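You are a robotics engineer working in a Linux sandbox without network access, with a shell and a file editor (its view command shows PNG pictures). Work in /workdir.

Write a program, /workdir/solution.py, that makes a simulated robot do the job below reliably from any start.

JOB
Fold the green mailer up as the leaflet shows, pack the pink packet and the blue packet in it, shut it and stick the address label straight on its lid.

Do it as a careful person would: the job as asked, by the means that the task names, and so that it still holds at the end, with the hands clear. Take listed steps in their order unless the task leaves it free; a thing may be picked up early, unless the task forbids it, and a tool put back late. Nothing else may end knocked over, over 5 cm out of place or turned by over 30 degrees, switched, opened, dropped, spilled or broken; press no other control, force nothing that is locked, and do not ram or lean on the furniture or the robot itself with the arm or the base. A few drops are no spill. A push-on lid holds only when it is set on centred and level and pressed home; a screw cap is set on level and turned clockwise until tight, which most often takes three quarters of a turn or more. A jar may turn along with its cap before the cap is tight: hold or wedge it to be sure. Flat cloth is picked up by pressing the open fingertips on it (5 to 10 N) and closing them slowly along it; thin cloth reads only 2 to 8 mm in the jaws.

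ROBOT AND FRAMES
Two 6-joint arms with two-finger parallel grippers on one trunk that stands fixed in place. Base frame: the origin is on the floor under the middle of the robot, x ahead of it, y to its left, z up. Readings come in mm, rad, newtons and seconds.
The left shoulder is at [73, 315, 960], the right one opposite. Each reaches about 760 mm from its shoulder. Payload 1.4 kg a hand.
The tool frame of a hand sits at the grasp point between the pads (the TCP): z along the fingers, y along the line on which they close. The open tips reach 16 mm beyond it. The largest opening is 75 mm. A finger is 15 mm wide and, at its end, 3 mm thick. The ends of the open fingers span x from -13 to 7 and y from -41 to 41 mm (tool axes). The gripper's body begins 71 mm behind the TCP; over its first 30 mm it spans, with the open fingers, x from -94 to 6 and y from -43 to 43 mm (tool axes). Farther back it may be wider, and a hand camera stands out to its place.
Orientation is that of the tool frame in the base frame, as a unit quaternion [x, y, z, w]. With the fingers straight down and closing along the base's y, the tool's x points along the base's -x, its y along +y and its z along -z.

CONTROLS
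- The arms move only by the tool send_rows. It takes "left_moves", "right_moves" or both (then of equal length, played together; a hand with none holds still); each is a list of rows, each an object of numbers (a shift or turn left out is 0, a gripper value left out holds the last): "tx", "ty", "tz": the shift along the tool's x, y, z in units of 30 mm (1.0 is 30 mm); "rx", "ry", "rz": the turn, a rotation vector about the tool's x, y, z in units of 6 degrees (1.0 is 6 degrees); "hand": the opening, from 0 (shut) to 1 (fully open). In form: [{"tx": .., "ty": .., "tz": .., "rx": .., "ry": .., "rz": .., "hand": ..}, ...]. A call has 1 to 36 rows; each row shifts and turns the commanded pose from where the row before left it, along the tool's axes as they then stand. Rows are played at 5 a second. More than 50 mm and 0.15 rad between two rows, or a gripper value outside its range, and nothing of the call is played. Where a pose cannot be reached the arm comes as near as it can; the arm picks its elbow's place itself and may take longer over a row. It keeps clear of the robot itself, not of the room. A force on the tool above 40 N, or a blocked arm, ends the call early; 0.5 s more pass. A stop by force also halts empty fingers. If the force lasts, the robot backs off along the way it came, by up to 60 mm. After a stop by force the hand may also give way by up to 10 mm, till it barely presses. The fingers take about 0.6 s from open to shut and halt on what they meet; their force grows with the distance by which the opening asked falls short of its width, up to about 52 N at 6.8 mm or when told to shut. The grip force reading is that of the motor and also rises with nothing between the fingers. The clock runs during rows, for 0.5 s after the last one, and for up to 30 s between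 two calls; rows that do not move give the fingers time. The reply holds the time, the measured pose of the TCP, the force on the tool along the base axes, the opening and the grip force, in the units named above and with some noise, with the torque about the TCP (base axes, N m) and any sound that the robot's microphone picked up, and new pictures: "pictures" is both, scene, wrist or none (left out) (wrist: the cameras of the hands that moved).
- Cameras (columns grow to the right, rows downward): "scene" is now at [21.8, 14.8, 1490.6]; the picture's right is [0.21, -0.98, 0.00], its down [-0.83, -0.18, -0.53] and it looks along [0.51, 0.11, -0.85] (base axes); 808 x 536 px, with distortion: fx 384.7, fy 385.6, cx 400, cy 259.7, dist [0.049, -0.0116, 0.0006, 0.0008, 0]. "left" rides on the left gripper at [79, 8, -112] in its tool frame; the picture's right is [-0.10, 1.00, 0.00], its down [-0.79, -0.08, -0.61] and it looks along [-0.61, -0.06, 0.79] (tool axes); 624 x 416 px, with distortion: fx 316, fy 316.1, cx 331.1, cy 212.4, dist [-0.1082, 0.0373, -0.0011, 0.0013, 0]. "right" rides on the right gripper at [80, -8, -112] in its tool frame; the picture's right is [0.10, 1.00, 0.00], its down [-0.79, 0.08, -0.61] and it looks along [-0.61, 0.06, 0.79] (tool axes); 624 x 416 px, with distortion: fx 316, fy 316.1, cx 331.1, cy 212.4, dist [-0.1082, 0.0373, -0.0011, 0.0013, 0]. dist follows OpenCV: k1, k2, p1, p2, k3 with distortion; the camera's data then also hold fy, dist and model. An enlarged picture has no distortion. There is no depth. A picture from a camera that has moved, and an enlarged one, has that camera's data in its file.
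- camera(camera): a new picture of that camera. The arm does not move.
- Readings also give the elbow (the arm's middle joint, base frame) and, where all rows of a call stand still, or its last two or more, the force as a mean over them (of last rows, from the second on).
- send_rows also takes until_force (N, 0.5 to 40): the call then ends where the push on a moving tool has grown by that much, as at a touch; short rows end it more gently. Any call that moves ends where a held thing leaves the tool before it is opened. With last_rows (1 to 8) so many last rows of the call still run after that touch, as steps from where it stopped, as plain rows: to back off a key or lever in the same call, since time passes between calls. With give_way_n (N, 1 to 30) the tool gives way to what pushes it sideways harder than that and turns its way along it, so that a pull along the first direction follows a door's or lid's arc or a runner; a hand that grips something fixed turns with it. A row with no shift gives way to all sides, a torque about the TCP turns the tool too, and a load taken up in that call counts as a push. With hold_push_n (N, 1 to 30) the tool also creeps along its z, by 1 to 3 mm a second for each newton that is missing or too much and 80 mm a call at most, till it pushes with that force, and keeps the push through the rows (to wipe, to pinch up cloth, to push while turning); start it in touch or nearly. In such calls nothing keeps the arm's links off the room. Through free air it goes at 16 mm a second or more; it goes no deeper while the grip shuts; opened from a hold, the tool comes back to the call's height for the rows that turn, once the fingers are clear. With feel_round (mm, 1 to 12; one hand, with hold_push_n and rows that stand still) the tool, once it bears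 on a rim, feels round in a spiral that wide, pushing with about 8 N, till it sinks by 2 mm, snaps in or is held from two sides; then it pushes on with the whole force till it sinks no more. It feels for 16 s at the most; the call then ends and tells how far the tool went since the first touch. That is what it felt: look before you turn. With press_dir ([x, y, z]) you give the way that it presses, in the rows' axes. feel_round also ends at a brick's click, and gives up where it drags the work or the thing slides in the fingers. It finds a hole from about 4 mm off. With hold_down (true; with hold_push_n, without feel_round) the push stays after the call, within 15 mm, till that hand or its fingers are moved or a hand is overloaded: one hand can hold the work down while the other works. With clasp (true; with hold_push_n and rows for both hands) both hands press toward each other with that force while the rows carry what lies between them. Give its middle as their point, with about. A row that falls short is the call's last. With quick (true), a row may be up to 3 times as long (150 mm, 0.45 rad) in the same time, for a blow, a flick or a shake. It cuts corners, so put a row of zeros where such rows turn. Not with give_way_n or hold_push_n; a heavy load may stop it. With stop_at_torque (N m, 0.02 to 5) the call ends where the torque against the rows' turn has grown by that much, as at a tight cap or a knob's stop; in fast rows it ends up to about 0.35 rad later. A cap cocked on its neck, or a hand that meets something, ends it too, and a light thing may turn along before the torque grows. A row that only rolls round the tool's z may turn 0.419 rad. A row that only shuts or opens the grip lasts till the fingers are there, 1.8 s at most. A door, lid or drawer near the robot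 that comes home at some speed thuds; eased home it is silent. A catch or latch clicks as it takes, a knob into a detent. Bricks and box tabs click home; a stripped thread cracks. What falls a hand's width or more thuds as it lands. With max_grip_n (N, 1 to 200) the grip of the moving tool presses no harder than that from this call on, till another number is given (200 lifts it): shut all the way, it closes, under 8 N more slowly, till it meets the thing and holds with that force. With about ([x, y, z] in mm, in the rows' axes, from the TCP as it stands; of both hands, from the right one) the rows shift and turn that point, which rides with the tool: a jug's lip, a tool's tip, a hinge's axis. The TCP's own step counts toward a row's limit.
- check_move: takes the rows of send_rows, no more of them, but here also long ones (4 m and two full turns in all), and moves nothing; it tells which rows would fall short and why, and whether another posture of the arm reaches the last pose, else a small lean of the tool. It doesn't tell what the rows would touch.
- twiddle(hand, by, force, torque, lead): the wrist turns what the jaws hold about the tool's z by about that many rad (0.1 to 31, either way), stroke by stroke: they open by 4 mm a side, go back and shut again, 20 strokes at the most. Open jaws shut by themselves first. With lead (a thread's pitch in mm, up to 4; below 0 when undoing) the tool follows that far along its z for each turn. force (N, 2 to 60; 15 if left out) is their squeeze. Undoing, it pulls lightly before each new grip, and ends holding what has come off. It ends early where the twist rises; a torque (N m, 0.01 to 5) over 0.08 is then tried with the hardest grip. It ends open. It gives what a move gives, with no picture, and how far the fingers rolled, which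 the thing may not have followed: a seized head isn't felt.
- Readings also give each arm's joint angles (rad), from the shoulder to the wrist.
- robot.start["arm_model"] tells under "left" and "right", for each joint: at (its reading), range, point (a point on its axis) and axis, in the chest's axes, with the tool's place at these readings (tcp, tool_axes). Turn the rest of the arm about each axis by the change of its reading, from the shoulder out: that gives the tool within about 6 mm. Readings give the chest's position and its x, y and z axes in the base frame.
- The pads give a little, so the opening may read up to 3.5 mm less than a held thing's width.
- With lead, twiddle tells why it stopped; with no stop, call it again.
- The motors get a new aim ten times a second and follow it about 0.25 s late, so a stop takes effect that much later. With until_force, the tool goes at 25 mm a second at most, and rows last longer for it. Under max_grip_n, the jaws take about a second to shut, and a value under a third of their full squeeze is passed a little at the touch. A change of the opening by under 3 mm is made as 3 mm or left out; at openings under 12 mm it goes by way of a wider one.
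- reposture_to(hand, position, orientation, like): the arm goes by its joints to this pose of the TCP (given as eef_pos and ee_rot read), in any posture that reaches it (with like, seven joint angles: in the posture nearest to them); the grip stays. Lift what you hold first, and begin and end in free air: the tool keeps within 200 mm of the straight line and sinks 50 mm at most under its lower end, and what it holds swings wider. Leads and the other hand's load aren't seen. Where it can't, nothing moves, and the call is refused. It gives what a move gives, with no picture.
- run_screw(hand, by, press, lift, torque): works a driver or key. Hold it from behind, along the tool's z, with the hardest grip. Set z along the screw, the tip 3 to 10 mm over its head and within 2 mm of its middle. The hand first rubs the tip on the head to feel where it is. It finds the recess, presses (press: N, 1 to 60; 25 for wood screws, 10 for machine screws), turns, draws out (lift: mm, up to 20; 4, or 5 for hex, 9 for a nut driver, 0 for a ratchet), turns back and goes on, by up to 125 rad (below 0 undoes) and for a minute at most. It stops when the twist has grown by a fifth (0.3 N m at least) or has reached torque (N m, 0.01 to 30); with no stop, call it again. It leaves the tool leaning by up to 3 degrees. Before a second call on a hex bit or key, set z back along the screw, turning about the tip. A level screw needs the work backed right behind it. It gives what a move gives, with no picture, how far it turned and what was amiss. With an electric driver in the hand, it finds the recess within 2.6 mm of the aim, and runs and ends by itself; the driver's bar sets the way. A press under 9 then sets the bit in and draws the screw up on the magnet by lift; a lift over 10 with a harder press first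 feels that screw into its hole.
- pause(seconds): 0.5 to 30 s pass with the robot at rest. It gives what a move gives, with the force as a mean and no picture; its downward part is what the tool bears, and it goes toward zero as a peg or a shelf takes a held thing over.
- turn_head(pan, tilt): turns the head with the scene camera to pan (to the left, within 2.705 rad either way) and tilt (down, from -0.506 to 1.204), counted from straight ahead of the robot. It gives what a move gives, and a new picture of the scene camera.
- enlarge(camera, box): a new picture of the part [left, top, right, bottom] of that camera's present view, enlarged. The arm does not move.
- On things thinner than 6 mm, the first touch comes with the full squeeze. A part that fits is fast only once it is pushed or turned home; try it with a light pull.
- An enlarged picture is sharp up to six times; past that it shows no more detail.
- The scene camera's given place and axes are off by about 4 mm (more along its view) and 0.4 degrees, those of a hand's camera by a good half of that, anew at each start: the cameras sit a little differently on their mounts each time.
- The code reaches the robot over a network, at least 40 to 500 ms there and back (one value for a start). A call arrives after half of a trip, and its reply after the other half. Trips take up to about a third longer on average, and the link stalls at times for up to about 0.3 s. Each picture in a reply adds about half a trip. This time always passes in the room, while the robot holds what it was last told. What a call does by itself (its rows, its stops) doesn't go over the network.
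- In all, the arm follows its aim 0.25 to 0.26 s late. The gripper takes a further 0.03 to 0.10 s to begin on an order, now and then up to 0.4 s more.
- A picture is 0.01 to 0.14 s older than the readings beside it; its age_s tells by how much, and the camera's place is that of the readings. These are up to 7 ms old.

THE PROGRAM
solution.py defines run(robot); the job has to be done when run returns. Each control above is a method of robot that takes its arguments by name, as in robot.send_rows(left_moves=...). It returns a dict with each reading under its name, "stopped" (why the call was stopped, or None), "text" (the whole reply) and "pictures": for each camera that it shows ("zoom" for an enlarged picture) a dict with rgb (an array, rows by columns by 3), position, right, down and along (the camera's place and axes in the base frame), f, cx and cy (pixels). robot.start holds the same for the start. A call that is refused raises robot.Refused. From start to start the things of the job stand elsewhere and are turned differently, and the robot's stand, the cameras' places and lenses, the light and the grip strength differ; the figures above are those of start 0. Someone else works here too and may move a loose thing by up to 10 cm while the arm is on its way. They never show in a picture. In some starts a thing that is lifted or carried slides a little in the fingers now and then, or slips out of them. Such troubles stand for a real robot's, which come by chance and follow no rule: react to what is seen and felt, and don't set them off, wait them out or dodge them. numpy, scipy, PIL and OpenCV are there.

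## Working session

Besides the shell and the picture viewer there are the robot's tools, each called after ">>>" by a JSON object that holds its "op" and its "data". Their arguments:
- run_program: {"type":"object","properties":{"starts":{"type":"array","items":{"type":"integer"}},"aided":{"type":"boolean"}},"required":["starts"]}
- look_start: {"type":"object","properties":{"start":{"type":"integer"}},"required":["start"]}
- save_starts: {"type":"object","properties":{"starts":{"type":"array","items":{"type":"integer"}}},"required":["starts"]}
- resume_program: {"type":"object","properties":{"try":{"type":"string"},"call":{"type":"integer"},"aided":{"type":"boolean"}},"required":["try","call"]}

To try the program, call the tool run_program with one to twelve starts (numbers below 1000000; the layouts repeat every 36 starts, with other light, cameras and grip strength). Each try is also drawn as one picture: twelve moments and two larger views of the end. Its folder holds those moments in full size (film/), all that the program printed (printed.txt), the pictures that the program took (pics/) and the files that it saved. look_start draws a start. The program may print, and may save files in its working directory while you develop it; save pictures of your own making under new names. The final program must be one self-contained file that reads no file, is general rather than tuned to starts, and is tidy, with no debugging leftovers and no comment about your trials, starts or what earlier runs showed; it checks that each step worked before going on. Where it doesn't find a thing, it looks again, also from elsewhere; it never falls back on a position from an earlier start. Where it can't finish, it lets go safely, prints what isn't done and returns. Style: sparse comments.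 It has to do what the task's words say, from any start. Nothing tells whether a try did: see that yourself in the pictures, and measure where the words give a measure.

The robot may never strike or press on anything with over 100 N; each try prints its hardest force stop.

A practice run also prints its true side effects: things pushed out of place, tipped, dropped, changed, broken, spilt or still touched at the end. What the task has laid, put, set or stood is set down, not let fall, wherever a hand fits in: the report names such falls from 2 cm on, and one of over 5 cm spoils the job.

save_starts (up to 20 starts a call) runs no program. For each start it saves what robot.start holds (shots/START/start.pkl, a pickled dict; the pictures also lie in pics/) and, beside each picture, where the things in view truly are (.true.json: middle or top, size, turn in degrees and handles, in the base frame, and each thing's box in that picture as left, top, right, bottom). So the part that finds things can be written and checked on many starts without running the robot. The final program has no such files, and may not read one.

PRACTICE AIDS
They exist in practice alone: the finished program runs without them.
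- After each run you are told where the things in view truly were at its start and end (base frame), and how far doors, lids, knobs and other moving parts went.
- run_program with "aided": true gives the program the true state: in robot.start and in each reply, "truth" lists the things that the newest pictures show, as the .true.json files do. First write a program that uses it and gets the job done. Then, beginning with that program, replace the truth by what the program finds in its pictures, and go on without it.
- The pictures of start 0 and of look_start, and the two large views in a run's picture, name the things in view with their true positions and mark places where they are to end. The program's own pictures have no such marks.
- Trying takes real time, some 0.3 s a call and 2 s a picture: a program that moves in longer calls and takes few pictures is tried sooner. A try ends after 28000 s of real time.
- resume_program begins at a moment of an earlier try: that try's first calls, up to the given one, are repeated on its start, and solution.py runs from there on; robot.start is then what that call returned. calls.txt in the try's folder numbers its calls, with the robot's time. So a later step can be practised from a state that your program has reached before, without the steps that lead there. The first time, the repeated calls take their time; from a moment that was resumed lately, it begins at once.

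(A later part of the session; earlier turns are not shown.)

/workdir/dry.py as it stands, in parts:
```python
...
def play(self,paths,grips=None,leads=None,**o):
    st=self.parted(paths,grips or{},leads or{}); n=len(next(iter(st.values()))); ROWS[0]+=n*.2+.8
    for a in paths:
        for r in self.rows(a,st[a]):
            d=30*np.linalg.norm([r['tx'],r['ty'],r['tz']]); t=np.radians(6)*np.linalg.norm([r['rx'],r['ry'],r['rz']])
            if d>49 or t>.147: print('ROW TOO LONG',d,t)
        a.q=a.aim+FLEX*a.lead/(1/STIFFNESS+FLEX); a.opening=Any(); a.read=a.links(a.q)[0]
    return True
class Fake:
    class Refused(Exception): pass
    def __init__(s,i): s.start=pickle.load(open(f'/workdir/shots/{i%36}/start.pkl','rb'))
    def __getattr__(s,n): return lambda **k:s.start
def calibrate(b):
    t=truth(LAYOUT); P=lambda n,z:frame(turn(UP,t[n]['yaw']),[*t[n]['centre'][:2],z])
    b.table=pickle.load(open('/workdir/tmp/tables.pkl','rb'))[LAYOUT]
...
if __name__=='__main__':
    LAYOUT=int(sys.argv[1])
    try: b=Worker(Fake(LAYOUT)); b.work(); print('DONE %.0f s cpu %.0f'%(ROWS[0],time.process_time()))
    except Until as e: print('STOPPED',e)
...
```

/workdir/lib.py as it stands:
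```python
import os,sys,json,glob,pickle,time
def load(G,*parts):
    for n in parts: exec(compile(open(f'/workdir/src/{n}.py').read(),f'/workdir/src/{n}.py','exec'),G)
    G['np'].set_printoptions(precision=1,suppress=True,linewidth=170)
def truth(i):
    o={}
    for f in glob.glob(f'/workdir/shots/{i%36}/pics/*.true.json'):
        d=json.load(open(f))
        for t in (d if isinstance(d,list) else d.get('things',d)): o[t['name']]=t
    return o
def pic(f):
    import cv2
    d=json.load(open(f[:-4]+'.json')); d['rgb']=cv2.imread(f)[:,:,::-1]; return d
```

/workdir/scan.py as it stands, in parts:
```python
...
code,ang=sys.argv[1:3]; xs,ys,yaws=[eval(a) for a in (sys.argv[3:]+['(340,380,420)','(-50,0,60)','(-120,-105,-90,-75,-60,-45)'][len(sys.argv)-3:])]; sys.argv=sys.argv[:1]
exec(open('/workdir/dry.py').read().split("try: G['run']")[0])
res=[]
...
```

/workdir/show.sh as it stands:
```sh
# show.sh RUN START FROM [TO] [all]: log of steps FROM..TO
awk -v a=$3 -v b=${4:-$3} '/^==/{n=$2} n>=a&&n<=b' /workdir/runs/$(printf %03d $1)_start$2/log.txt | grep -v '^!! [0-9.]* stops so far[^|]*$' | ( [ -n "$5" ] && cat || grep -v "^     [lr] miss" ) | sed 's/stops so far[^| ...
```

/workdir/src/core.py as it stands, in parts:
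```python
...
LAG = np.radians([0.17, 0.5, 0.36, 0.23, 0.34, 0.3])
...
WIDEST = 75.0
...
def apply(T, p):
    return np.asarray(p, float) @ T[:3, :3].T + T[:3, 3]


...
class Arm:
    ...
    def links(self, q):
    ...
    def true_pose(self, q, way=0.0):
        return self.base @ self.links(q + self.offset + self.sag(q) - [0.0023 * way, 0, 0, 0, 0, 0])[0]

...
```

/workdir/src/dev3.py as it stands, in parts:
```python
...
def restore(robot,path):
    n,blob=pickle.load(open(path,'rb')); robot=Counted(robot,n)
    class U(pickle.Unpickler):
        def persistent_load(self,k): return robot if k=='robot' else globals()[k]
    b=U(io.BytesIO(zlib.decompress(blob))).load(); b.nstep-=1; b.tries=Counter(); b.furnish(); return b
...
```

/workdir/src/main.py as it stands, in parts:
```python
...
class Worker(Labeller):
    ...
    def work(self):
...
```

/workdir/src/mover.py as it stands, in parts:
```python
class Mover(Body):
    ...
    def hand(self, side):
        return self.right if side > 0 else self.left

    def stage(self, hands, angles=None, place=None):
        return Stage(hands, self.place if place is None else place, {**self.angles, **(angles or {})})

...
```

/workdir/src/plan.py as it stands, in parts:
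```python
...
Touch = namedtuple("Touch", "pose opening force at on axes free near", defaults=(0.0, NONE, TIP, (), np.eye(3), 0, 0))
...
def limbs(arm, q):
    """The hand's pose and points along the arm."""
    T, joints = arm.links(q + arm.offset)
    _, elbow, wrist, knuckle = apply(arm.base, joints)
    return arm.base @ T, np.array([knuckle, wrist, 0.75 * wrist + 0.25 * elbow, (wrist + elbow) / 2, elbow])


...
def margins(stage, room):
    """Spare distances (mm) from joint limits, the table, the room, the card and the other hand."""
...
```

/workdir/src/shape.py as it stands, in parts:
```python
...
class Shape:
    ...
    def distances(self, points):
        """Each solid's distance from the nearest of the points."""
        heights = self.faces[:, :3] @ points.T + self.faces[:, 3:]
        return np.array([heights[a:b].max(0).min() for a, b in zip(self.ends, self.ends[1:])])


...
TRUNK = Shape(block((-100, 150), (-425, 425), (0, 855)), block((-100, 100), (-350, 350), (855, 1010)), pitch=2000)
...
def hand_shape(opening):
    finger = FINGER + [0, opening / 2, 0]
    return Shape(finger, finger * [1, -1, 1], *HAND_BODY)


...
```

View /workdir/tmp/a.png

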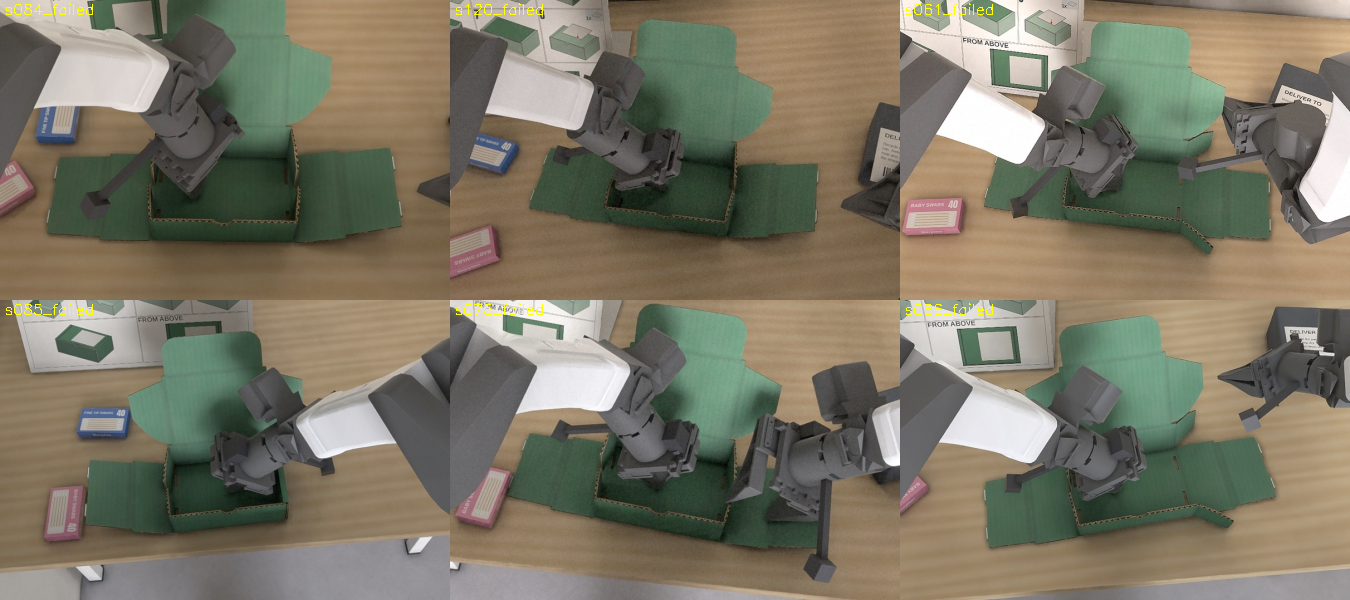

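```bash
cd /workdir && cat > tmp/e.py <<'E'
s=open('/workdir/dry.py').read()
s=s.replace("""    for a in paths:
        for r in self.rows""","""    for a in paths:
        if self.sightings:
            w={}
            for i,(q,g,lead) in enumerate(st[a]):
                o=self.hand(a.side); op=(a.grip if g is None else g)*WIDEST; m=margins(self.stage({a:Touch(a.true_pose(q),op),o:Touch(o.true_pose(st[o][i][0]) if o in st else o.goal,o.grip*WIDEST)}),self.room)
                C,J=a.links(q+lead+LAG*a.way); m['cmd']=min(TRUNK.distances(apply(C,hand_shape(4*round(op/4)).points)).min()-14,TRUNK.distances(J[2:]).min()-58)
                P=apply(a.true_pose(q),hand_shape(4*round(op/4)).points); fixed=[k for k,V in enumerate(self.room.solids) if k>1 and V[:,2].max()>775]
                m['fixed']=min(self.room.distances(P)[fixed].min(),self.room.distances(limbs(a,q)[1])[fixed].min()-45)-4; m['table']=m[a.name+' table']; m['hands']+=3
                for k in('cmd','fixed','table','hands'):
                    if m[k]<min(float(os.environ.get('NEAR',0)),w.get(k,[99])[0]): w[k]=(round(m[k]),i+1)
            if w: print('  NEAR',a.name,w,len(st[a]),' '.join(f'{f.name}:{f.lineno}' for f in traceback.extract_stack()[2:-1]))
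        for r in self.rows""")
s=s.replace("""    LAYOUT=int(sys.argv[1])
    try: b=Worker(Fake(LAYOUT)); b.work()""","""    CK=sys.argv[1].split(':'); LAYOUT=int(CK[len(CK)>1])
    if len(CK)>1: checkpoint=lambda b,n,N=[0],c=checkpoint:(c(b,n),N.append(0),len(N)>2+int(os.environ.get('MORE',0)) and sys.exit())
    try: b=restore(Fake(LAYOUT),f'/workdir/runs/{int(CK[0]):03d}_start{CK[1]}/ck_{CK[2]}.pkl') if len(CK)>1 else Worker(Fake(LAYOUT)); b.work()""")
open('/workdir/dry.py','w').write(s)
E
python3 tmp/e.py; for c in 80:9:7 80:8:8 80:7:12 80:10:10; do NEAR=12 python3 dry.py $c | grep -v == | cut -c1-150; done; python3 -c "
from lib import truth
print(truth(3)['label feeder'])"
```

```text
  elsewhere fold an ear 0.0 0.0 [-0. 11. -8.]
  plan fold an ear [56, -28, -24, 27, 16, 36, -14, 56] {'right fingers': (0, 0), 'right card': (5, 4)}
  NEAR right {'fixed': (4, 34), 'table': (10, 34)} 34 fold_ear:196 approach:137 travel:84
  NEAR right {'table': (11, 1)} 4 fold_ear:196 approach:140 glide:103
  NEAR right {'cmd': (-3, 8)} 8 fold_ear:202 glide:103
  NEAR right {'cmd': (4, 1), 'fixed': (1, 13)} 30 fold_ear:204 rest:49 travel:84
  elsewhere fold an ear -2.0 6.0 [  0. -15.  11.]
  plan move the box [1, 0, 0, 0, 0, 0] {}
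  plan fold an ear [48, -22, -36, 13, 19, 34, 0, 90] {}
  NEAR right {'table': (8, 21)} 21 fold_ear:196 approach:137 travel:84
  NEAR right {'table': (9, 1)} 4 fold_ear:196 approach:140 glide:103
  NEAR right {'table': (10, 2)} 2 fold_ear:197 guide:116 glide:103
  NEAR right {'table': (11, 1)} 2 fold_ear:197 guide:116 glide:103
  plan roll a side wall [-11, -16, 1, 43, -3, 90] {}
  NEAR left {'fixed': (3, 9)} 11 roll_side:243 approach:137 travel:84
  NEAR left {'hands': (10, 2)} 2 roll_side:248 guide:116 glide:103
  NEAR left {'hands': (9, 7)} 7 roll_side:250 lock_side:271 glide:103
  NEAR left {'hands': (9, 10)} 10 roll_side:250 lock_side:273 glide:103
  NEAR left {'hands': (8, 7)} 16 roll_side:250 lock_side:279 glide:103
  plan roll a side wall [-11, -34, 35, 19, -3, 45] {'right fingers': (3, 0)}
  NEAR right {'fixed': (-9, 20), 'table': (4, 21)} 21 roll_side:243 approach:137 travel:84
  NEAR right {'fixed': (-1, 1), 'table': (4, 1)} 5 roll_side:243 approach:140 glide:103
  NEAR right {'fixed': (10, 1)} 4 roll_side:244 guide:116 glide:103
  NEAR right {'hands': (10, 2)} 2 roll_side:248 guide:116 glide:103
  NEAR right {'hands': (10, 7)} 7 roll_side:250 lock_side:271 glide:103
  NEAR right {'hands': (10, 10)} 10 roll_side:250 lock_side:273 glide:103
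  NEAR right {'hands': (4, 6)} 16 roll_side:250 lock_side:279 glide:103
  NEAR right {'cmd': (-10, 8)} 8 roll_side:250 lock_side:281 glide:103
  NEAR right {'cmd': (-1, 1)} 7 roll_side:250 lock_side:282 glide:103
{'name': 'label feeder', 'centre': [454.0, -435.0, 777.0], 'size': [120.0, 118.0, 75.0], 'yaw': -70.0, 'tilt': 0, 'foot_top_z': [740.0, 815.0], 'box': [-2, 190, 92, 290]}
```

```bash
cd /workdir && sh show.sh 80 6 19 21 | cut -c1-150;  sh show.sh 80 8 23 28 | cut -c1-140 | head -60
```

```text
== 19 fold the left wing in | call 600 t 1197.8 real 1793 cpu 81
  plan flatten a wing [43, -150, 6, 10, 30, 48, 176, 7] {}
  glance s122 204 9 [388, 146, 740] -88 true [392, 143, 741] -88 Li=94(90) Lt=85(90) Rw=102(83)
  glance s123 193 5 [405, -148, 740] -83 true [409, -150, 742] -84 Li=94(90) Lt=85(90)
* s124 pushed [409, -151, 741] -84 Lt=85 Lw=128 lid=-33 tuck=56 open [63.9, 2.1]
* s125 swung [411, -153, 743] -82 tilt 1 Li=94 Lt=85 Lw=172 Rw=102 lid=44 tuck=56 open [5.7, 0.0]
  plan let the lid go [30, -53, 5] {}
  look s126 288 16 [399, -58, 740] -81 true [402, -60, 741] -82 Rw=102 tuck=56
== 20 shut the lid | call 626 t 1263.2 real 1909 cpu 83
  plan shut the lid [19, 21, -26, 51, 23, 113] {}
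* s127 tuck [403, -60, 741] -81 Li=94 Lw=103 Rw=102 lid=49 tuck=78 open [0.0, 56.1]
* s128 tuck [407, -59, 741] -81 Li=94 Lw=103 Rw=102 lid=53 tuck=95 open [0.0, 56.4]
* s129 tuck [407, -58, 741] -80 Lw=103 Rw=102 lid=56 tuck=108 open [0.0, 41.7]
* s130 tuck [406, -58, 741] -80 Lw=103 Rw=102 lid=60 tuck=110 open [0.0, 40.2]
* s131 tuck [407, -58, 741] -80 Lw=103 Rw=102 lid=64 tuck=110 open [0.0, 40.2]
* s132 tuck [407, -58, 741] -80 Lw=103 Rw=102 lid=70 tuck=105 open [0.0, 43.5]
* s133 free [401, -61, 741] -81 Lw=103 Rw=102 lid=69 tuck=104 open [0.0, 56.7]
* s134 down [396, -64, 741] -83 Lw=106 Rw=102 lid=82 tuck=96 open [0.0, 57.0]
* s135 pressed [396, -64, 741] -83 Lw=108 Rw=102 lid=83 tuck=96 open [0.0, 57.0]
  look s136 249 43 [389, -65, 740] -83 true [393, -66, 741] -83 Rw=102(91) lid=92(108)
== 21 stick the label on | call 698 t 1360.0 real 2060 cpu 85
  find s137 label [537, -274, 815] -57 1.21 true [540, -277, 815] -57
  elsewhere stick the label on -5.0 -5.0 [21. -3. 31.]
  plan stick the label on [-1, 21, 22, 50, 51, 7, 79] {'card table': (-5, 0)}
FAILED there is no room to stick the label on
* s138 failed [393, -66, 741] -83 Rw=102 open [0.0, 0.0]
  look s139 249 43 [389, -65, 740] -83 true [393, -66, 741] -83 Rw=102(91) lid=92(109)
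== 23 shut the lid | call 708 t 1332.3 real 2066 cpu 81
  plan shut the lid [19, 20, -26, 60, 13, 97] {}
* s136 tuck [397, -140, 741] -84 Lt=87 Lw=103 Rw=102 lid=43 tuck=82 open [0.0, 56.2]
* s137 tuck [404, -139, 741] -82 Rw=102 lid=44 tuck=96 open [0.0, 56.2]
* s138 tuck [401, -139, 741] -81 Lw=103 Rw=102 lid=50 tuck=111 open [0.0, 40.8]
* s139 tuck [399, -140, 741] -81 Lw=103 Rw=102 lid=59 tuck=107 open [0.0, 41.0]
* s140 tuck [398, -140, 741] -81 Lw=103 Rw=102 lid=64 tuck=106 open [0.0, 41.0]
* s141 tuck [398, -141, 741] -81 Rw=102 lid=69 tuck=107 open [0.0, 42.0]
* s142 free [390, -145, 741] -83 Rw=102 lid=69 tuck=104 open [0.0, 55.8]
* s143 down [386, -147, 741] -84 Lw=112 Rw=102 lid=84 tuck=95 open [0.0, 56.2]
* s144 pressed [386, -147, 741] -84 Lw=116 Rw=102 lid=85 tuck=94 open [0.0, 56.2]
  look s145 263 35 [377, -148, 740] -85 true [382, -148, 741] -84 Lt=87 Lw=134(91) Rw=102(91)
== 24 stick the label on | call 801 t 1446.4 real 2245 cpu 83
  find s146 label [586, -328, 815] -93 1.20 true [591, -331, 815] -93
  plan stick the label on [-1, 21, 13, 50, 38, 5, 75] {}
  find s147 label at [586, -330, 815] -93 0.85 true [591, -331, 815] -93
* s148 around [382, -148, 741] -84 Lw=134 Rw=102 open [0.0, 27.0]
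* s149 pinched [382, -148, 741] -84 Lw=134 Rw=102 open [0.0, 0.0]
* s150 peeled [382, -148, 741] -84 Rw=102 open [0.0, 0.0]
FAILED the label does not come off the feeder
* s151 failed [382, -148, 741] -84 Rw=102 open [0.0, 0.0]
  look s152 262 35 [377, -148, 740] -85 true [382, -148, 741] -84 Rw=102(91) lid=92(98)
== 25 stick the label on | call 818 t 1475.7 real 2287 cpu 84
  find s153 label [576, -326, 815] -93 0.33 true [297, -427, 989] 14 tilt 90
  find s154 label [415, -579, 815] -85 1.01 true [297, -427, 989] 14 tilt 90
  plan stick the label on [-1, 21, 24, 50, 37, 1, 72] {}
  find s155 label at [385, -571, 815] -90 -0.19 true [413, -602, 774] -115 tilt 38
* s156 around [382, -148, 741] -84  open [0.0, 38.0]
* s157 pinched [382, -148, 741] -84  open [0.0, 0.0]
* s158 peeled [382, -148, 741] -84  open [0.0, 0.0]
FAILED the label does not come off the feeder
* s159 failed [382, -148, 741] -84  open [0.0, 0.0]
  look s160 262 35 [377, -148, 740] -85 true [382, -148, 741] -84 Rw=102(91) lid=92(102)
== 26 stick the label on | call 837 t 1504.5 real 2333 cpu 85
  find s161 label [429, -576, 815] -39 0.96 true [313, -422, 994] 12 tilt 89
  elsewhere stick the label on -3.0 5.0 [37. -3. 34.]
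  plan move the box [1, 0, 0, 0, 0, 0] {'card table': (5, 4), 'right fingers': (-6, 0)}
FAILED there is no room to move the box
* s162 failed [382, -148, 741] -84 Rw=102 open [0.0, 0.0]
  look s163 263 34 [378, -148, 740] -85 true [382, -148, 741] -84 Rw=102(91) lid=92(104)
== 27 stick the label on | call 840 t 1504.5 real 2360 cpu 95
  find s164 label [423, -572, 815] -40 0.90 true [313, -422, 994] 12 tilt 89
  plan stick the label on [-1, -16, 50, 50, 40, 10, 67] {'card table': (1, 0), 'right joints': (1, 4)}
  find s165 label at [430, -596, 815] -18 0.56 true [445, -610, 786] -70 tilt 57
* s166 around [382, -148, 741] -84  open [0.0, 64.5]
* s167 pinched [382, -148, 741] -84  open [0.0, 0.8]
* s168 peeled [382, -148, 741] -84  open [0.0, 0.8]
  find s169 label at [414, -556, 815] -15 0.00 true [411, -200, 893] -113 tilt 60
* s170 over [382, -148, 741] -84 Lt=87 Lw=134 Rw=102 open [0.0, 0.8]
* s171 laid [386, -148, 741] -84 Lt=87 Lw=134 Rw=102 open [0.0, 1.5]
  look s172 220 78 [380, -147, 740] -84 true [385, -148, 741] -84 Rw=102(91) lid=91(106)
== 28 rub the label down | call 877 t 1587.2 real 2504 cpu 99
  find s173 label at [405, -188, 804] -104 0.74 true [408, -196, 807] -121 tilt 2
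  elsewhere rub the label down -2.0 -2.0 [-0.  0.  0.]
  plan rub the label down [39, -7, 99] {'card table': (-2, 0)}
  look s174 218 92 [380, -179, 740] -88 true [385, -180, 741] -88 Rw=102(91) lid=91(99)
  look s175 205 105 [380, -179, 740] -88 true [385, -180, 741] -88 Rw=102(91) lid=91(98)
  look s176 212 98 [380, -179, 740] -88 true [385, -180, 741] -88 Lt=87 lid=91(99)
  look s177 215 95 [380, -179, 740] -88 true [385, -180, 741] -88 Lt=87 Lw=133(91) lid=91(99)
  look s178 130 198 [379, -139, 740] -88 true [385, -180, 741] -88 Lt=87 Lw=133(91) lid=91(104)
```

```bash
cd /workdir && wc -l src/*.py && cat src/core.py src/blank.py src/shape.py
```

```text
   189 src/arrange.py
    80 src/blank.py
     5 src/cal25.py
   341 src/core.py
    74 src/dev.py
    79 src/dev2.py
   102 src/dev3.py
    15 src/e1.py
    44 src/e10.py
    23 src/e11.py
    52 src/e12.py
    20 src/e2.py
    22 src/e3.py
    29 src/e4.py
    57 src/e5.py
    13 src/e6.py
    35 src/e7.py
    18 src/e8.py
    23 src/e9.py
    82 src/ex.py
    14 src/f1.py
   284 src/fold.py
    21 src/g1.py
     6 src/g2.py
    30 src/g3.py
    21 src/h1.py
    20 src/h2.py
    20 src/k1.py
    80 src/label.py
   164 src/lid.py
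    71 src/main.py
   172 src/mover.py
    89 src/pack.py
   101 src/plan.py
    63 src/shape.py
   244 src/sight.py
   218 src/survey.py
    39 src/t0.py
    14 src/x1.py
  2974 total
import math
import re
from collections import Counter, namedtuple
from contextlib import suppress
from functools import cached_property, lru_cache, partial

import cv2
import numpy as np
from scipy.optimize import approx_fprime, least_squares
from scipy.sparse.csgraph import dijkstra
from scipy.spatial import ConvexHull
from scipy.spatial.transform import Rotation

TABLE = 740.0
DOWN = np.diag([-1.0, 1.0, -1.0])
Q_LOW = np.array([-2.58, -1.535, 0.035, -1.535, 0.035, -2.059])
Q_HIGH = np.array([3.01, 2.059, 3.054, 1.535, 3.106, 2.059])
LAG = np.radians([0.17, 0.5, 0.36, 0.23, 0.34, 0.3])
STIFFNESS = np.array([80.0, 80.0, 80.0, 10.0, 10.0, 10.0])
FLEX = np.radians([0.04, 0.04, 0.04, 0.33, 0.35, 0.1])
TIP = np.array([1.0, 0.0, 14.5])
UP = np.array([0.0, 0.0, 1.0])
NONE = np.zeros(3)
WIDEST = 75.0


class Failed(Exception):
    pass


class NoRoom(Failed):
    pass


def sin(degrees):
    return math.sin(math.radians(degrees))


def cos(degrees):
    return math.cos(math.radians(degrees))


def cross(a, b):
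    return np.array([a[1] * b[2] - a[2] * b[1], a[2] * b[0] - a[0] * b[2], a[0] * b[1] - a[1] * b[0]])


def unit(v):
    v = np.asarray(v, float)
    return v / np.linalg.norm(v, axis=-1, keepdims=True)


def rot_x(a):
    c, s = math.cos(a), math.sin(a)
    return np.array([[1, 0, 0], [0, c, -s], [0, s, c]])


def rot_y(a):
    c, s = math.cos(a), math.sin(a)
    return np.array([[c, 0, s], [0, 1, 0], [-s, 0, c]])


def rot_z(a):
    c, s = math.cos(a), math.sin(a)
    return np.array([[c, -s, 0], [s, c, 0], [0, 0, 1]])


def rot_exp(v):
    return cv2.Rodrigues(np.asarray(v, float))[0]


def rot_log(R):
    return Rotation.from_matrix(R).as_rotvec()


def frame(R=None, p=(0, 0, 0)):
    T = np.eye(4)
    if R is not None:
        T[:3, :3] = R
    T[:3, 3] = p
    return T


def inverse(T):
    return frame(T[:3, :3].T, -T[:3, :3].T @ T[:3, 3])


def apply(T, p):
    return np.asarray(p, float) @ T[:3, :3].T + T[:3, 3]


def nudge(x, about=(0, 0, 0)):
    R = rot_exp(x[3:6])
    return frame(R, x[:3] + np.asarray(about) - R @ about)


def shifted(T, d):
    return frame(T[:3, :3], T[:3, 3] + d)


def blend(A, B, s):
    R = A[:3, :3] @ rot_exp(s * rot_log(A[:3, :3].T @ B[:3, :3]))
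    return frame(R, A[:3, 3] + s * (B[:3, 3] - A[:3, 3]))


def gap(A, B):
    c = (np.trace(A[:3, :3].T @ B[:3, :3]) - 1) / 2
    return np.linalg.norm(B[:3, 3] - A[:3, 3]), math.acos(min(1.0, max(-1.0, c)))


def heading(T):
    return math.degrees(math.atan2(T[1, 0], T[0, 0]))


def attitude(yaw=0.0, pitch=0.0, roll=0.0):
    """Fingers down at zero; pitch swings them along the heading, roll to its left (degrees)."""
    return rot_z(math.radians(yaw)) @ rot_y(-math.radians(pitch)) @ rot_x(math.radians(roll)) @ DOWN


class Arm:
    """Kinematics of one arm, with the errors between its readings and its true pose."""

    def __init__(self, name):
        self.name = name
        self.side = 1 if name == "left" else -1
        self.shoulder = np.array([60.0, 300.0 * self.side, 960.0])
        self.offset = np.zeros(6)
        self.base = np.eye(4)
        self.mount = np.eye(4)
        self.trim = np.zeros(6)
        self.way = np.zeros(6)
        self.lead = np.zeros(6)
        self.grip = 1.0
        self.q = self.aim = self.sent = None

    def links(self, q):
        s = self.side
        yaw = rot_z(-s * q[0])
        shoulder = self.shoulder + yaw @ [20, 0, 0]
        elbow = shoulder + yaw @ rot_y(q[1]) @ [0, 0, 264]
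        wrist = elbow + yaw @ rot_y(q[1] + q[2]) @ [-60, 0, 245]
        R = yaw @ rot_y(q[1] + q[2] + q[3] - math.pi)
        knuckle = wrist - 74 * R[:, 2]
        R = R @ rot_x(s * (q[4] - math.pi / 2)) @ rot_z(s * q[5]) @ DOWN
        return frame(R, knuckle + R @ [44, 0, 166.3]), np.array([shoulder, elbow, wrist, knuckle])

    def joints_for(self, T):
        s = self.side
        d = apply(T, [-44, 0, -166.3]) - self.shoulder
        heading = math.atan2(d[1], d[0])
        M = rot_z(-heading) @ T[:3, :3] @ DOWN
        tilt = math.atan2(M[0, 2], M[2, 2])
        r = math.hypot(d[0], d[1]) - 20 + 74 * math.sin(tilt)
        z = d[2] + 74 * math.cos(tilt)
        reach, fore = math.hypot(r, z), math.hypot(245, 60)
        bend = math.acos(max(-1.0, min(0.995, (reach ** 2 - 264 ** 2 - fore ** 2) / (2 * 264 * fore))))
        q2 = math.atan2(r, z) - math.atan2(fore * math.sin(bend), 264 + fore * math.cos(bend))
        q3 = bend + math.atan2(60, 245)
        return np.array([-s * heading, q2, q3, tilt + math.pi - q2 - q3,
                         math.pi / 2 - s * math.asin(M[1, 2]), s * math.atan2(M[1, 0], M[1, 1])])

    def sag(self, q):
        T, (shoulder, elbow, wrist, knuckle) = self.links(q)
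        out = np.array([math.cos(q[0]), -self.side * math.sin(q[0]), 0])
        mass = apply(T, [-35, 0, -105])
        lever = mass - knuckle
        weight = np.array([-lever[1], lever[0], 0]) * 0.00687
        turn = cross([-out[1], out[0], 0], wrist - knuckle) * self.side / 74
        g = np.array([0, (5.5 * elbow + 16.5 * wrist + 3.4 * knuckle + 6.9 * mass - 32.3 * shoulder) @ out / 1000 + 1.4,
                      0, (5.6 * knuckle + 6.87 * mass - 12.47 * wrist) @ out / 1000,
                      weight @ turn, -self.side * weight @ T[:3, 2]])
        return np.radians(g * [0, 0.04, 0, 0.33, 0.35, 0.1] + np.tanh(g / 0.03) * [0, 0, 0, 0.09, 0.05, 0.15])

    def true_pose(self, q, way=0.0):
        return self.base @ self.links(q + self.offset + self.sag(q) - [0.0023 * way, 0, 0, 0, 0, 0])[0]

    def solve(self, T):
        q = self.joints_for(inverse(self.base) @ T) - self.offset
        return q - self.sag(q)

    def levers(self, q, at=TIP):
        """Joint torques (N m) per newton at a tool point."""
        T, (shoulder, elbow, wrist, knuckle) = self.links(q)
        s, p = self.side, apply(T, at)
        across = np.array([s * math.sin(q[0]), math.cos(q[0]), 0])
        axes = [[0, 0, -s], across, across, across, s * cross(across, wrist - knuckle) / 74, -s * T[:3, 2]]
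        return cross(np.transpose(axes), (p - [self.shoulder, shoulder, elbow, wrist, knuckle, knuckle]).T).T / 1000

    def lean(self, q, force, at=TIP):
        """How far the command must lead the joints for the tool point to exert this force."""
        return self.levers(q, at) @ force * (1 / STIFFNESS + FLEX)

    def give(self, at=TIP):
        """How far (mm) a tool point yields to each newton."""
        J = self.levers(self.q, at)
        return 1000 * J.T @ (J / STIFFNESS[:, None])

    def miss(self, at=TIP):
        return apply(self.goal, at) - apply(self.pose, at)

    def slack(self, q):
        """Distance (rad) to the nearest joint limit."""
        return min((q - Q_LOW).min(), (Q_HIGH - q).min())

    def stretch(self, q):
        """How much farther (mm) the arm could reach."""
        return 64.5 * max(0, q[2] + min(0, self.offset[2]) - 0.24) ** 2

    def at_ease(self, q, slack):
        return self.slack(q) > slack and self.stretch(q) > 3

    def check(self, qs):
        if min(map(self.slack, qs)) < -0.025:
            raise Failed(f"the {self.name} arm does not reach")
        return qs

    @property
    def loaded(self):
        return self.q - FLEX * (self.aim + self.lead - self.q) * STIFFNESS * self.lead.any()

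    @property
    def pose(self):
        return self.true_pose(self.loaded, self.way[0])

    @property
    def goal(self):
        return self.true_pose(self.aim)


class Body:
    """The robot, commanded in true poses."""

    clicks = 0

    def __init__(self, robot):
        self.robot = robot
        self.left, self.right = self.arms = Arm("left"), Arm("right")
        self.take(robot.start)
        for arm in self.arms:
            self.resync(arm)

    def take(self, reply):
        self.reply = reply
        self.clicks += str(reply.get("heard")).count("click")
        for arm in self.arms:
            n = arm.name
            if n + "_eef_pos" not in reply:
                continue
            arm.read = frame(Rotation.from_quat(reply[n + "_ee_rot"]).as_matrix(), reply[n + "_eef_pos"])
            arm.q = np.array(reply[n + "_joint angles"])[[0, 1, 3, 4, 5, 6]]
            arm.force = np.array(reply.get(n + "_mean force", reply[n + "_wrist_force"]))
            arm.opening = reply[n + "_opening"]
        return reply

    def resync(self, arm):
        arm.sent, arm.aim, arm.trim, arm.lead = arm.read.copy(), arm.q.copy(), np.zeros(6), np.zeros(6)

    def rows(self, arm, steps):
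        out = []
        for q, grip, lead in steps:
            arm.way = np.clip(arm.way + (q - arm.aim) / 0.004, -1, 1)
            arm.trim = arm.trim * np.exp(-np.abs(q - arm.aim) / 0.05)
            arm.aim, arm.lead = q, lead
            T = arm.links(q + arm.trim + LAG * arm.way + lead)[0]
            step = inverse(arm.sent) @ T
            arm.sent = T
            values = np.r_[step[:3, 3] / 30, np.degrees(rot_log(step[:3, :3])) / 6]
            row = dict(zip(("tx", "ty", "tz", "rx", "ry", "rz"), values.tolist()))
            if grip is not None:
                row["hand"] = arm.grip = float(grip)
            out.append(row)
        return out

    def parted(self, paths, grips, leads):
        """Each arm's (joints, grip, lead) row by row, with long steps cut up."""
        n = len(next(iter(paths.values())))
        steps = {a: [(a.aim, None, a.lead)] for a in paths}
        for i in range(n):
            ends = {a: (qs[i], leads[a][i] if a in leads else a.lead) for a, qs in paths.items()}
            starts = {a: steps[a][-1] for a in paths}
            sizes = [gap(a.links(starts[a][0] + starts[a][2])[0], a.links(q + lead)[0]) for a, (q, lead) in ends.items()]
            swings = [np.abs(q - starts[a][0]).max() / 0.2 for a, (q, _) in ends.items()]
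            parts = math.ceil(max(1, *swings, *(max(d / 36, turn / 0.11) for d, turn in sizes)))
            for arm, (q, lead) in ends.items():
                q0, _, lead0 = starts[arm]
                grip = grips[arm][i] if np.ndim(grips.get(arm)) else grips.get(arm)
                steps[arm] += [(q0 + (q - q0) * k / parts, grip, lead0 + (lead - lead0) * k / parts)
                               for k in range(1, parts + 1)]
        return {a: rows[1:] for a, rows in steps.items()}

    def play(self, paths, grips=None, leads=None, **options):
        """Play joint paths of equal length, one per arm."""
        steps = self.parted(paths, grips or {}, leads or {})
        for i in range(0, len(next(iter(steps.values()))), 36):
            moves = {a.name + "_moves": self.rows(a, rows[i:i + 36]) for a, rows in steps.items()}
            reply = self.take(self.robot.send_rows(**moves, **options))
            if reply["stopped"] or "out of reach" in reply["text"]:
                for arm in paths:
                    self.resync(arm)
                # Card that eases between open jaws ends a call like a lost load; the rest is played on.
                eased = re.search(r"row (\d+).*held thing", reply["text"])
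                if not eased:
                    return False
                rest = {arm: list(zip(*rows[i + int(eased[1]) - 1:])) for arm, rows in steps.items()}
                return self.play(*({arm: parts[k] for arm, parts in rest.items()} for k in range(3)), **options)
        return True

    def sweep(self, arm, q, start=None):
        """Joint path that is straight in joint space."""
        start = arm.aim if start is None else start
        n = max(1, math.ceil(np.abs(q - start).max() / 0.1))
        while True:
            qs = [start + (q - start) * i / n for i in range(n + 1)]
            poses = [arm.links(k)[0] for k in qs]
            if all(d < 38 and a < 0.115 for d, a in map(gap, poses, poses[1:])):
                return qs[1:]
            n += 1 + n // 6

    def hold(self, arm, rows=1, grip=None, **options):
        return self.play({arm: [arm.aim] * rows}, {arm: grip}, **options)

    def settle(self, *arms, tolerance=1.0, tries=4):
        """Work the joints against their friction until the free hands stand where they were sent."""
        for _ in range(tries):
            late = [a for a in arms if gap(a.true_pose(a.q), a.goal)[0] > tolerance]
            if not late:
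                break
            for arm in late:
                miss = arm.aim - arm.q
                off, way = np.abs(miss) > 0.0012, np.sign(miss)
                further = off & (arm.way * way > 0.9)
                arm.trim = np.clip(np.where(further, arm.trim + 0.8 * miss, arm.trim * np.where(off, 0.5, 1)), -0.02, 0.02)
                arm.way = np.where(off, way, arm.way)
            self.play({a: [a.aim] for a in late})


def aimed(point, z, x, at=TIP):
    """Pose with the fingers along z, the camera side toward x and the tool point `at` on point."""
    z = unit(z)
    x = unit(np.asarray(x, float) - np.dot(x, z) * z)
    R = np.column_stack([x, cross(z, x), z])
    return frame(R, np.asarray(point, float) - R @ at)
def mirrored(points):
    return [(-u, v) for u, v in points][::-1]


def symmetric(points):
    return points + mirrored(points)


def blank_panels():
    """Panels by name: parent, a point on the crease, the direction away from it, and the outline."""
    ear = [(85.4, 62.7), (136, 62.7), (139.5, 65.6), (139.5, 104.3), (115.3, 118), (85.4, 120.5)]
    panels = {
        "base": (None, (0, 0), (0, 0), symmetric([(88.5, -59), (88.5, 59)])),
        "front": ("base", (0, -59), (0, -1),
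                  symmetric([(5.2, -113.1), (9.1, -117), (10.5, -122.2), (85.4, -122.2), (85.4, -59)])),
        "back": ("base", (0, 59), (0, 1), symmetric([(85.4, 59), (85.4, 122)])),
        "lid": ("back", (0, 122), (0, 1), symmetric([(77.3, 122), (77.3, 236.4)])),
        "tuck": ("lid", (0, 236.4), (0, 1),
                 symmetric([(72, 236.4), (72, 271.5), (70.2, 279.8), (65.8, 286.9), (59, 291.8), (50.5, 293.4)])),
    }
    right = {
        "front ear": ("front", 85.4, [(u, -v) for u, v in ear][::-1]),
        "back ear": ("back", 85.4, ear),
        "wing": ("lid", 77.3, [(77.3, 124), (93.7, 130.8), (104, 138.4), (117, 152.8), (130.7, 173.5),
                               (130.7, 211.6), (77.3, 229.6)]),
        "outer": ("base", 88.5, [(88.5, -60.1), (151.3, -60.1), (151.3, 60.1), (88.5, 60.1)]),
        "top": ("outer", 151.3, [(151.3, -56.1), (158, -56.1), (158, 56.1), (151.3, 56.1)]),
        "inner": ("top", 158, [(158, -56), (219.1, -53), (219.1, 53), (158, 56)]),
    }
    for s in (1, -1):
        for name, (parent, u, outline) in right.items():
            parent = (parent, s) if parent in right else parent
            panels[name, s] = (parent, (s * u, 0), (s, 0), outline if s > 0 else mirrored(outline))
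    return panels


PANELS = blank_panels()
CARD = 3.0


@lru_cache(4096)
def creased(name, angle):
    _, point, away, _ = PANELS[name]
    return nudge(np.array([0, 0, 0, away[1], -away[0], 0]) * math.radians(angle), np.array([*point, CARD / 2]))


def panel_pose(name, angles):
    """A panel's move from its place in the flat blank, for crease angles in degrees."""
    parent = PANELS[name][0]
    return panel_pose(parent, angles) @ creased(name, angles.get(name, 0.0)) if parent else np.eye(4)


def folded(angles):
    return {name: panel_pose(name, angles) for name in PANELS}


def crease_line(name, angles):
    """A point on a crease, and the axis about which it folds."""
    _, point, away, _ = PANELS[name]
    T = panel_pose(name, angles)
    return apply(T, [*point, CARD / 2]), T[:3, :3] @ [away[1], -away[0], 0]


@lru_cache(None)
def panel_size(name):
    """A panel's length along its crease, and its width from there."""
    _, point, away, outline = PANELS[name]
    out = (np.array(outline) - point) @ away
    return np.ptp(np.array(outline)[out < 0.1] @ away[::-1]), out.max()


def crease_moment(name, angle, rest):
    """The moment (N mm) that holds a crease at this angle."""
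    spring = max(12.0, 0.44 * abs(angle) + 5, 0.8 * abs(rest) + 9)
    ears = np.interp(angle, [135, 143], [0, 250]) if name in ("front", "back") else 0
    return ears + 1.35 * panel_size(name)[0] * min(1.0, max(-1.0 if rest < 10 else -0.2, (angle - rest) / spring))


def sprung_back(angle):
    return math.copysign(max(0.0, 0.56 * abs(angle) - 5), angle)
def block(x, y, z):
    return np.array([[a, b, c] for a in x for b in y for c in z], float)


def strung(p, q, pitch):
    return np.linspace(p, q, int(np.linalg.norm(np.subtract(q, p)) / pitch) + 2)


def thinned(points, pitch):
    return points[np.sort(np.unique((points / pitch).round(), axis=0, return_index=True)[1])]


class Shape:
    """Convex solids, known by their faces and by points along their edges."""

    def __init__(self, *solids, pitch=22.0):
        self.solids = solids
        hulls = [ConvexHull(corners) for corners in solids]
        faces = [np.unique(hull.equations.round(4), axis=0) for hull in hulls]
        self.faces = np.concatenate(faces)
        self.ends = np.cumsum([0] + [len(f) for f in faces])
        edges = [strung(*hull.points[[s[i], s[i - 1]]], pitch) for hull in hulls for s in hull.simplices for i in range(3)]
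        self.points = np.concatenate([*solids, thinned(np.concatenate(edges), pitch)])

    def distances(self, points):
        """Each solid's distance from the nearest of the points."""
        heights = self.faces[:, :3] @ points.T + self.faces[:, 3:]
        return np.array([heights[a:b].max(0).min() for a, b in zip(self.ends, self.ends[1:])])


FINGER = np.r_[block((-5, 6.5), (0, 2.5), [14.5]), block((-89, 24), (0, 30), [-50]), block((-89, 10), (0, 30), [-70])]
HAND_BODY = [block((-94, 8), (-43, 43), (-101, -71)), block((-76, -12), (-32, 32), (-200, -100)),
             block((62, 102), (-26, 26), (-135, -100)), block((-10, 70), (-8, 8), (-140, -125))]
TRUNK = Shape(block((-100, 150), (-425, 425), (0, 855)), block((-100, 100), (-350, 350), (855, 1010)), pitch=2000)
DEPTH = 620
WALLS = [block((8, 400), (-2000, 400), (-700, 1500)), block((-1500, 400), (8, 400), (-700, 1500))]
PACKET = block((-41, 41), (-25, 25), (-9, 9))
LABEL = block((-50, 50), (-46, 46), (-0.5, 0))
SOLIDS = {"pink": PACKET, "blue": PACKET, "label": LABEL, "feeder": block((-60, 60), (-15, 96), (-110, 0))}


@lru_cache(None)
def hand_shape(opening):
    finger = FINGER + [0, opening / 2, 0]
    return Shape(finger, finger * [1, -1, 1], *HAND_BODY)


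def panel_points(outline, pitch=7.0):
    outline = np.array(outline, np.float32)
    (u0, v0), (u1, v1) = outline.min(0), outline.max(0)
    inner = [(u, v) for u in np.arange(u0, u1, 3 * pitch) for v in np.arange(v0, v1, 3 * pitch)
             if cv2.pointPolygonTest(outline, (float(u), float(v)), False) > 0]
    rim = np.concatenate([strung(p, q, pitch)[1:] for p, q in zip(outline, np.roll(outline, 1, 0))])
    points = np.r_[rim, np.reshape(inner, (-1, 2))]
    return np.c_[points, np.full(len(points), CARD / 2)]


PANEL_POINTS = {name: panel_points(panel[3]) for name, panel in PANELS.items()}


@lru_cache(256)
def card_points(angles, without=()):
    return np.concatenate([apply(T, PANEL_POINTS[name]) for name, T in folded(dict(angles)).items() if name not in without])
```

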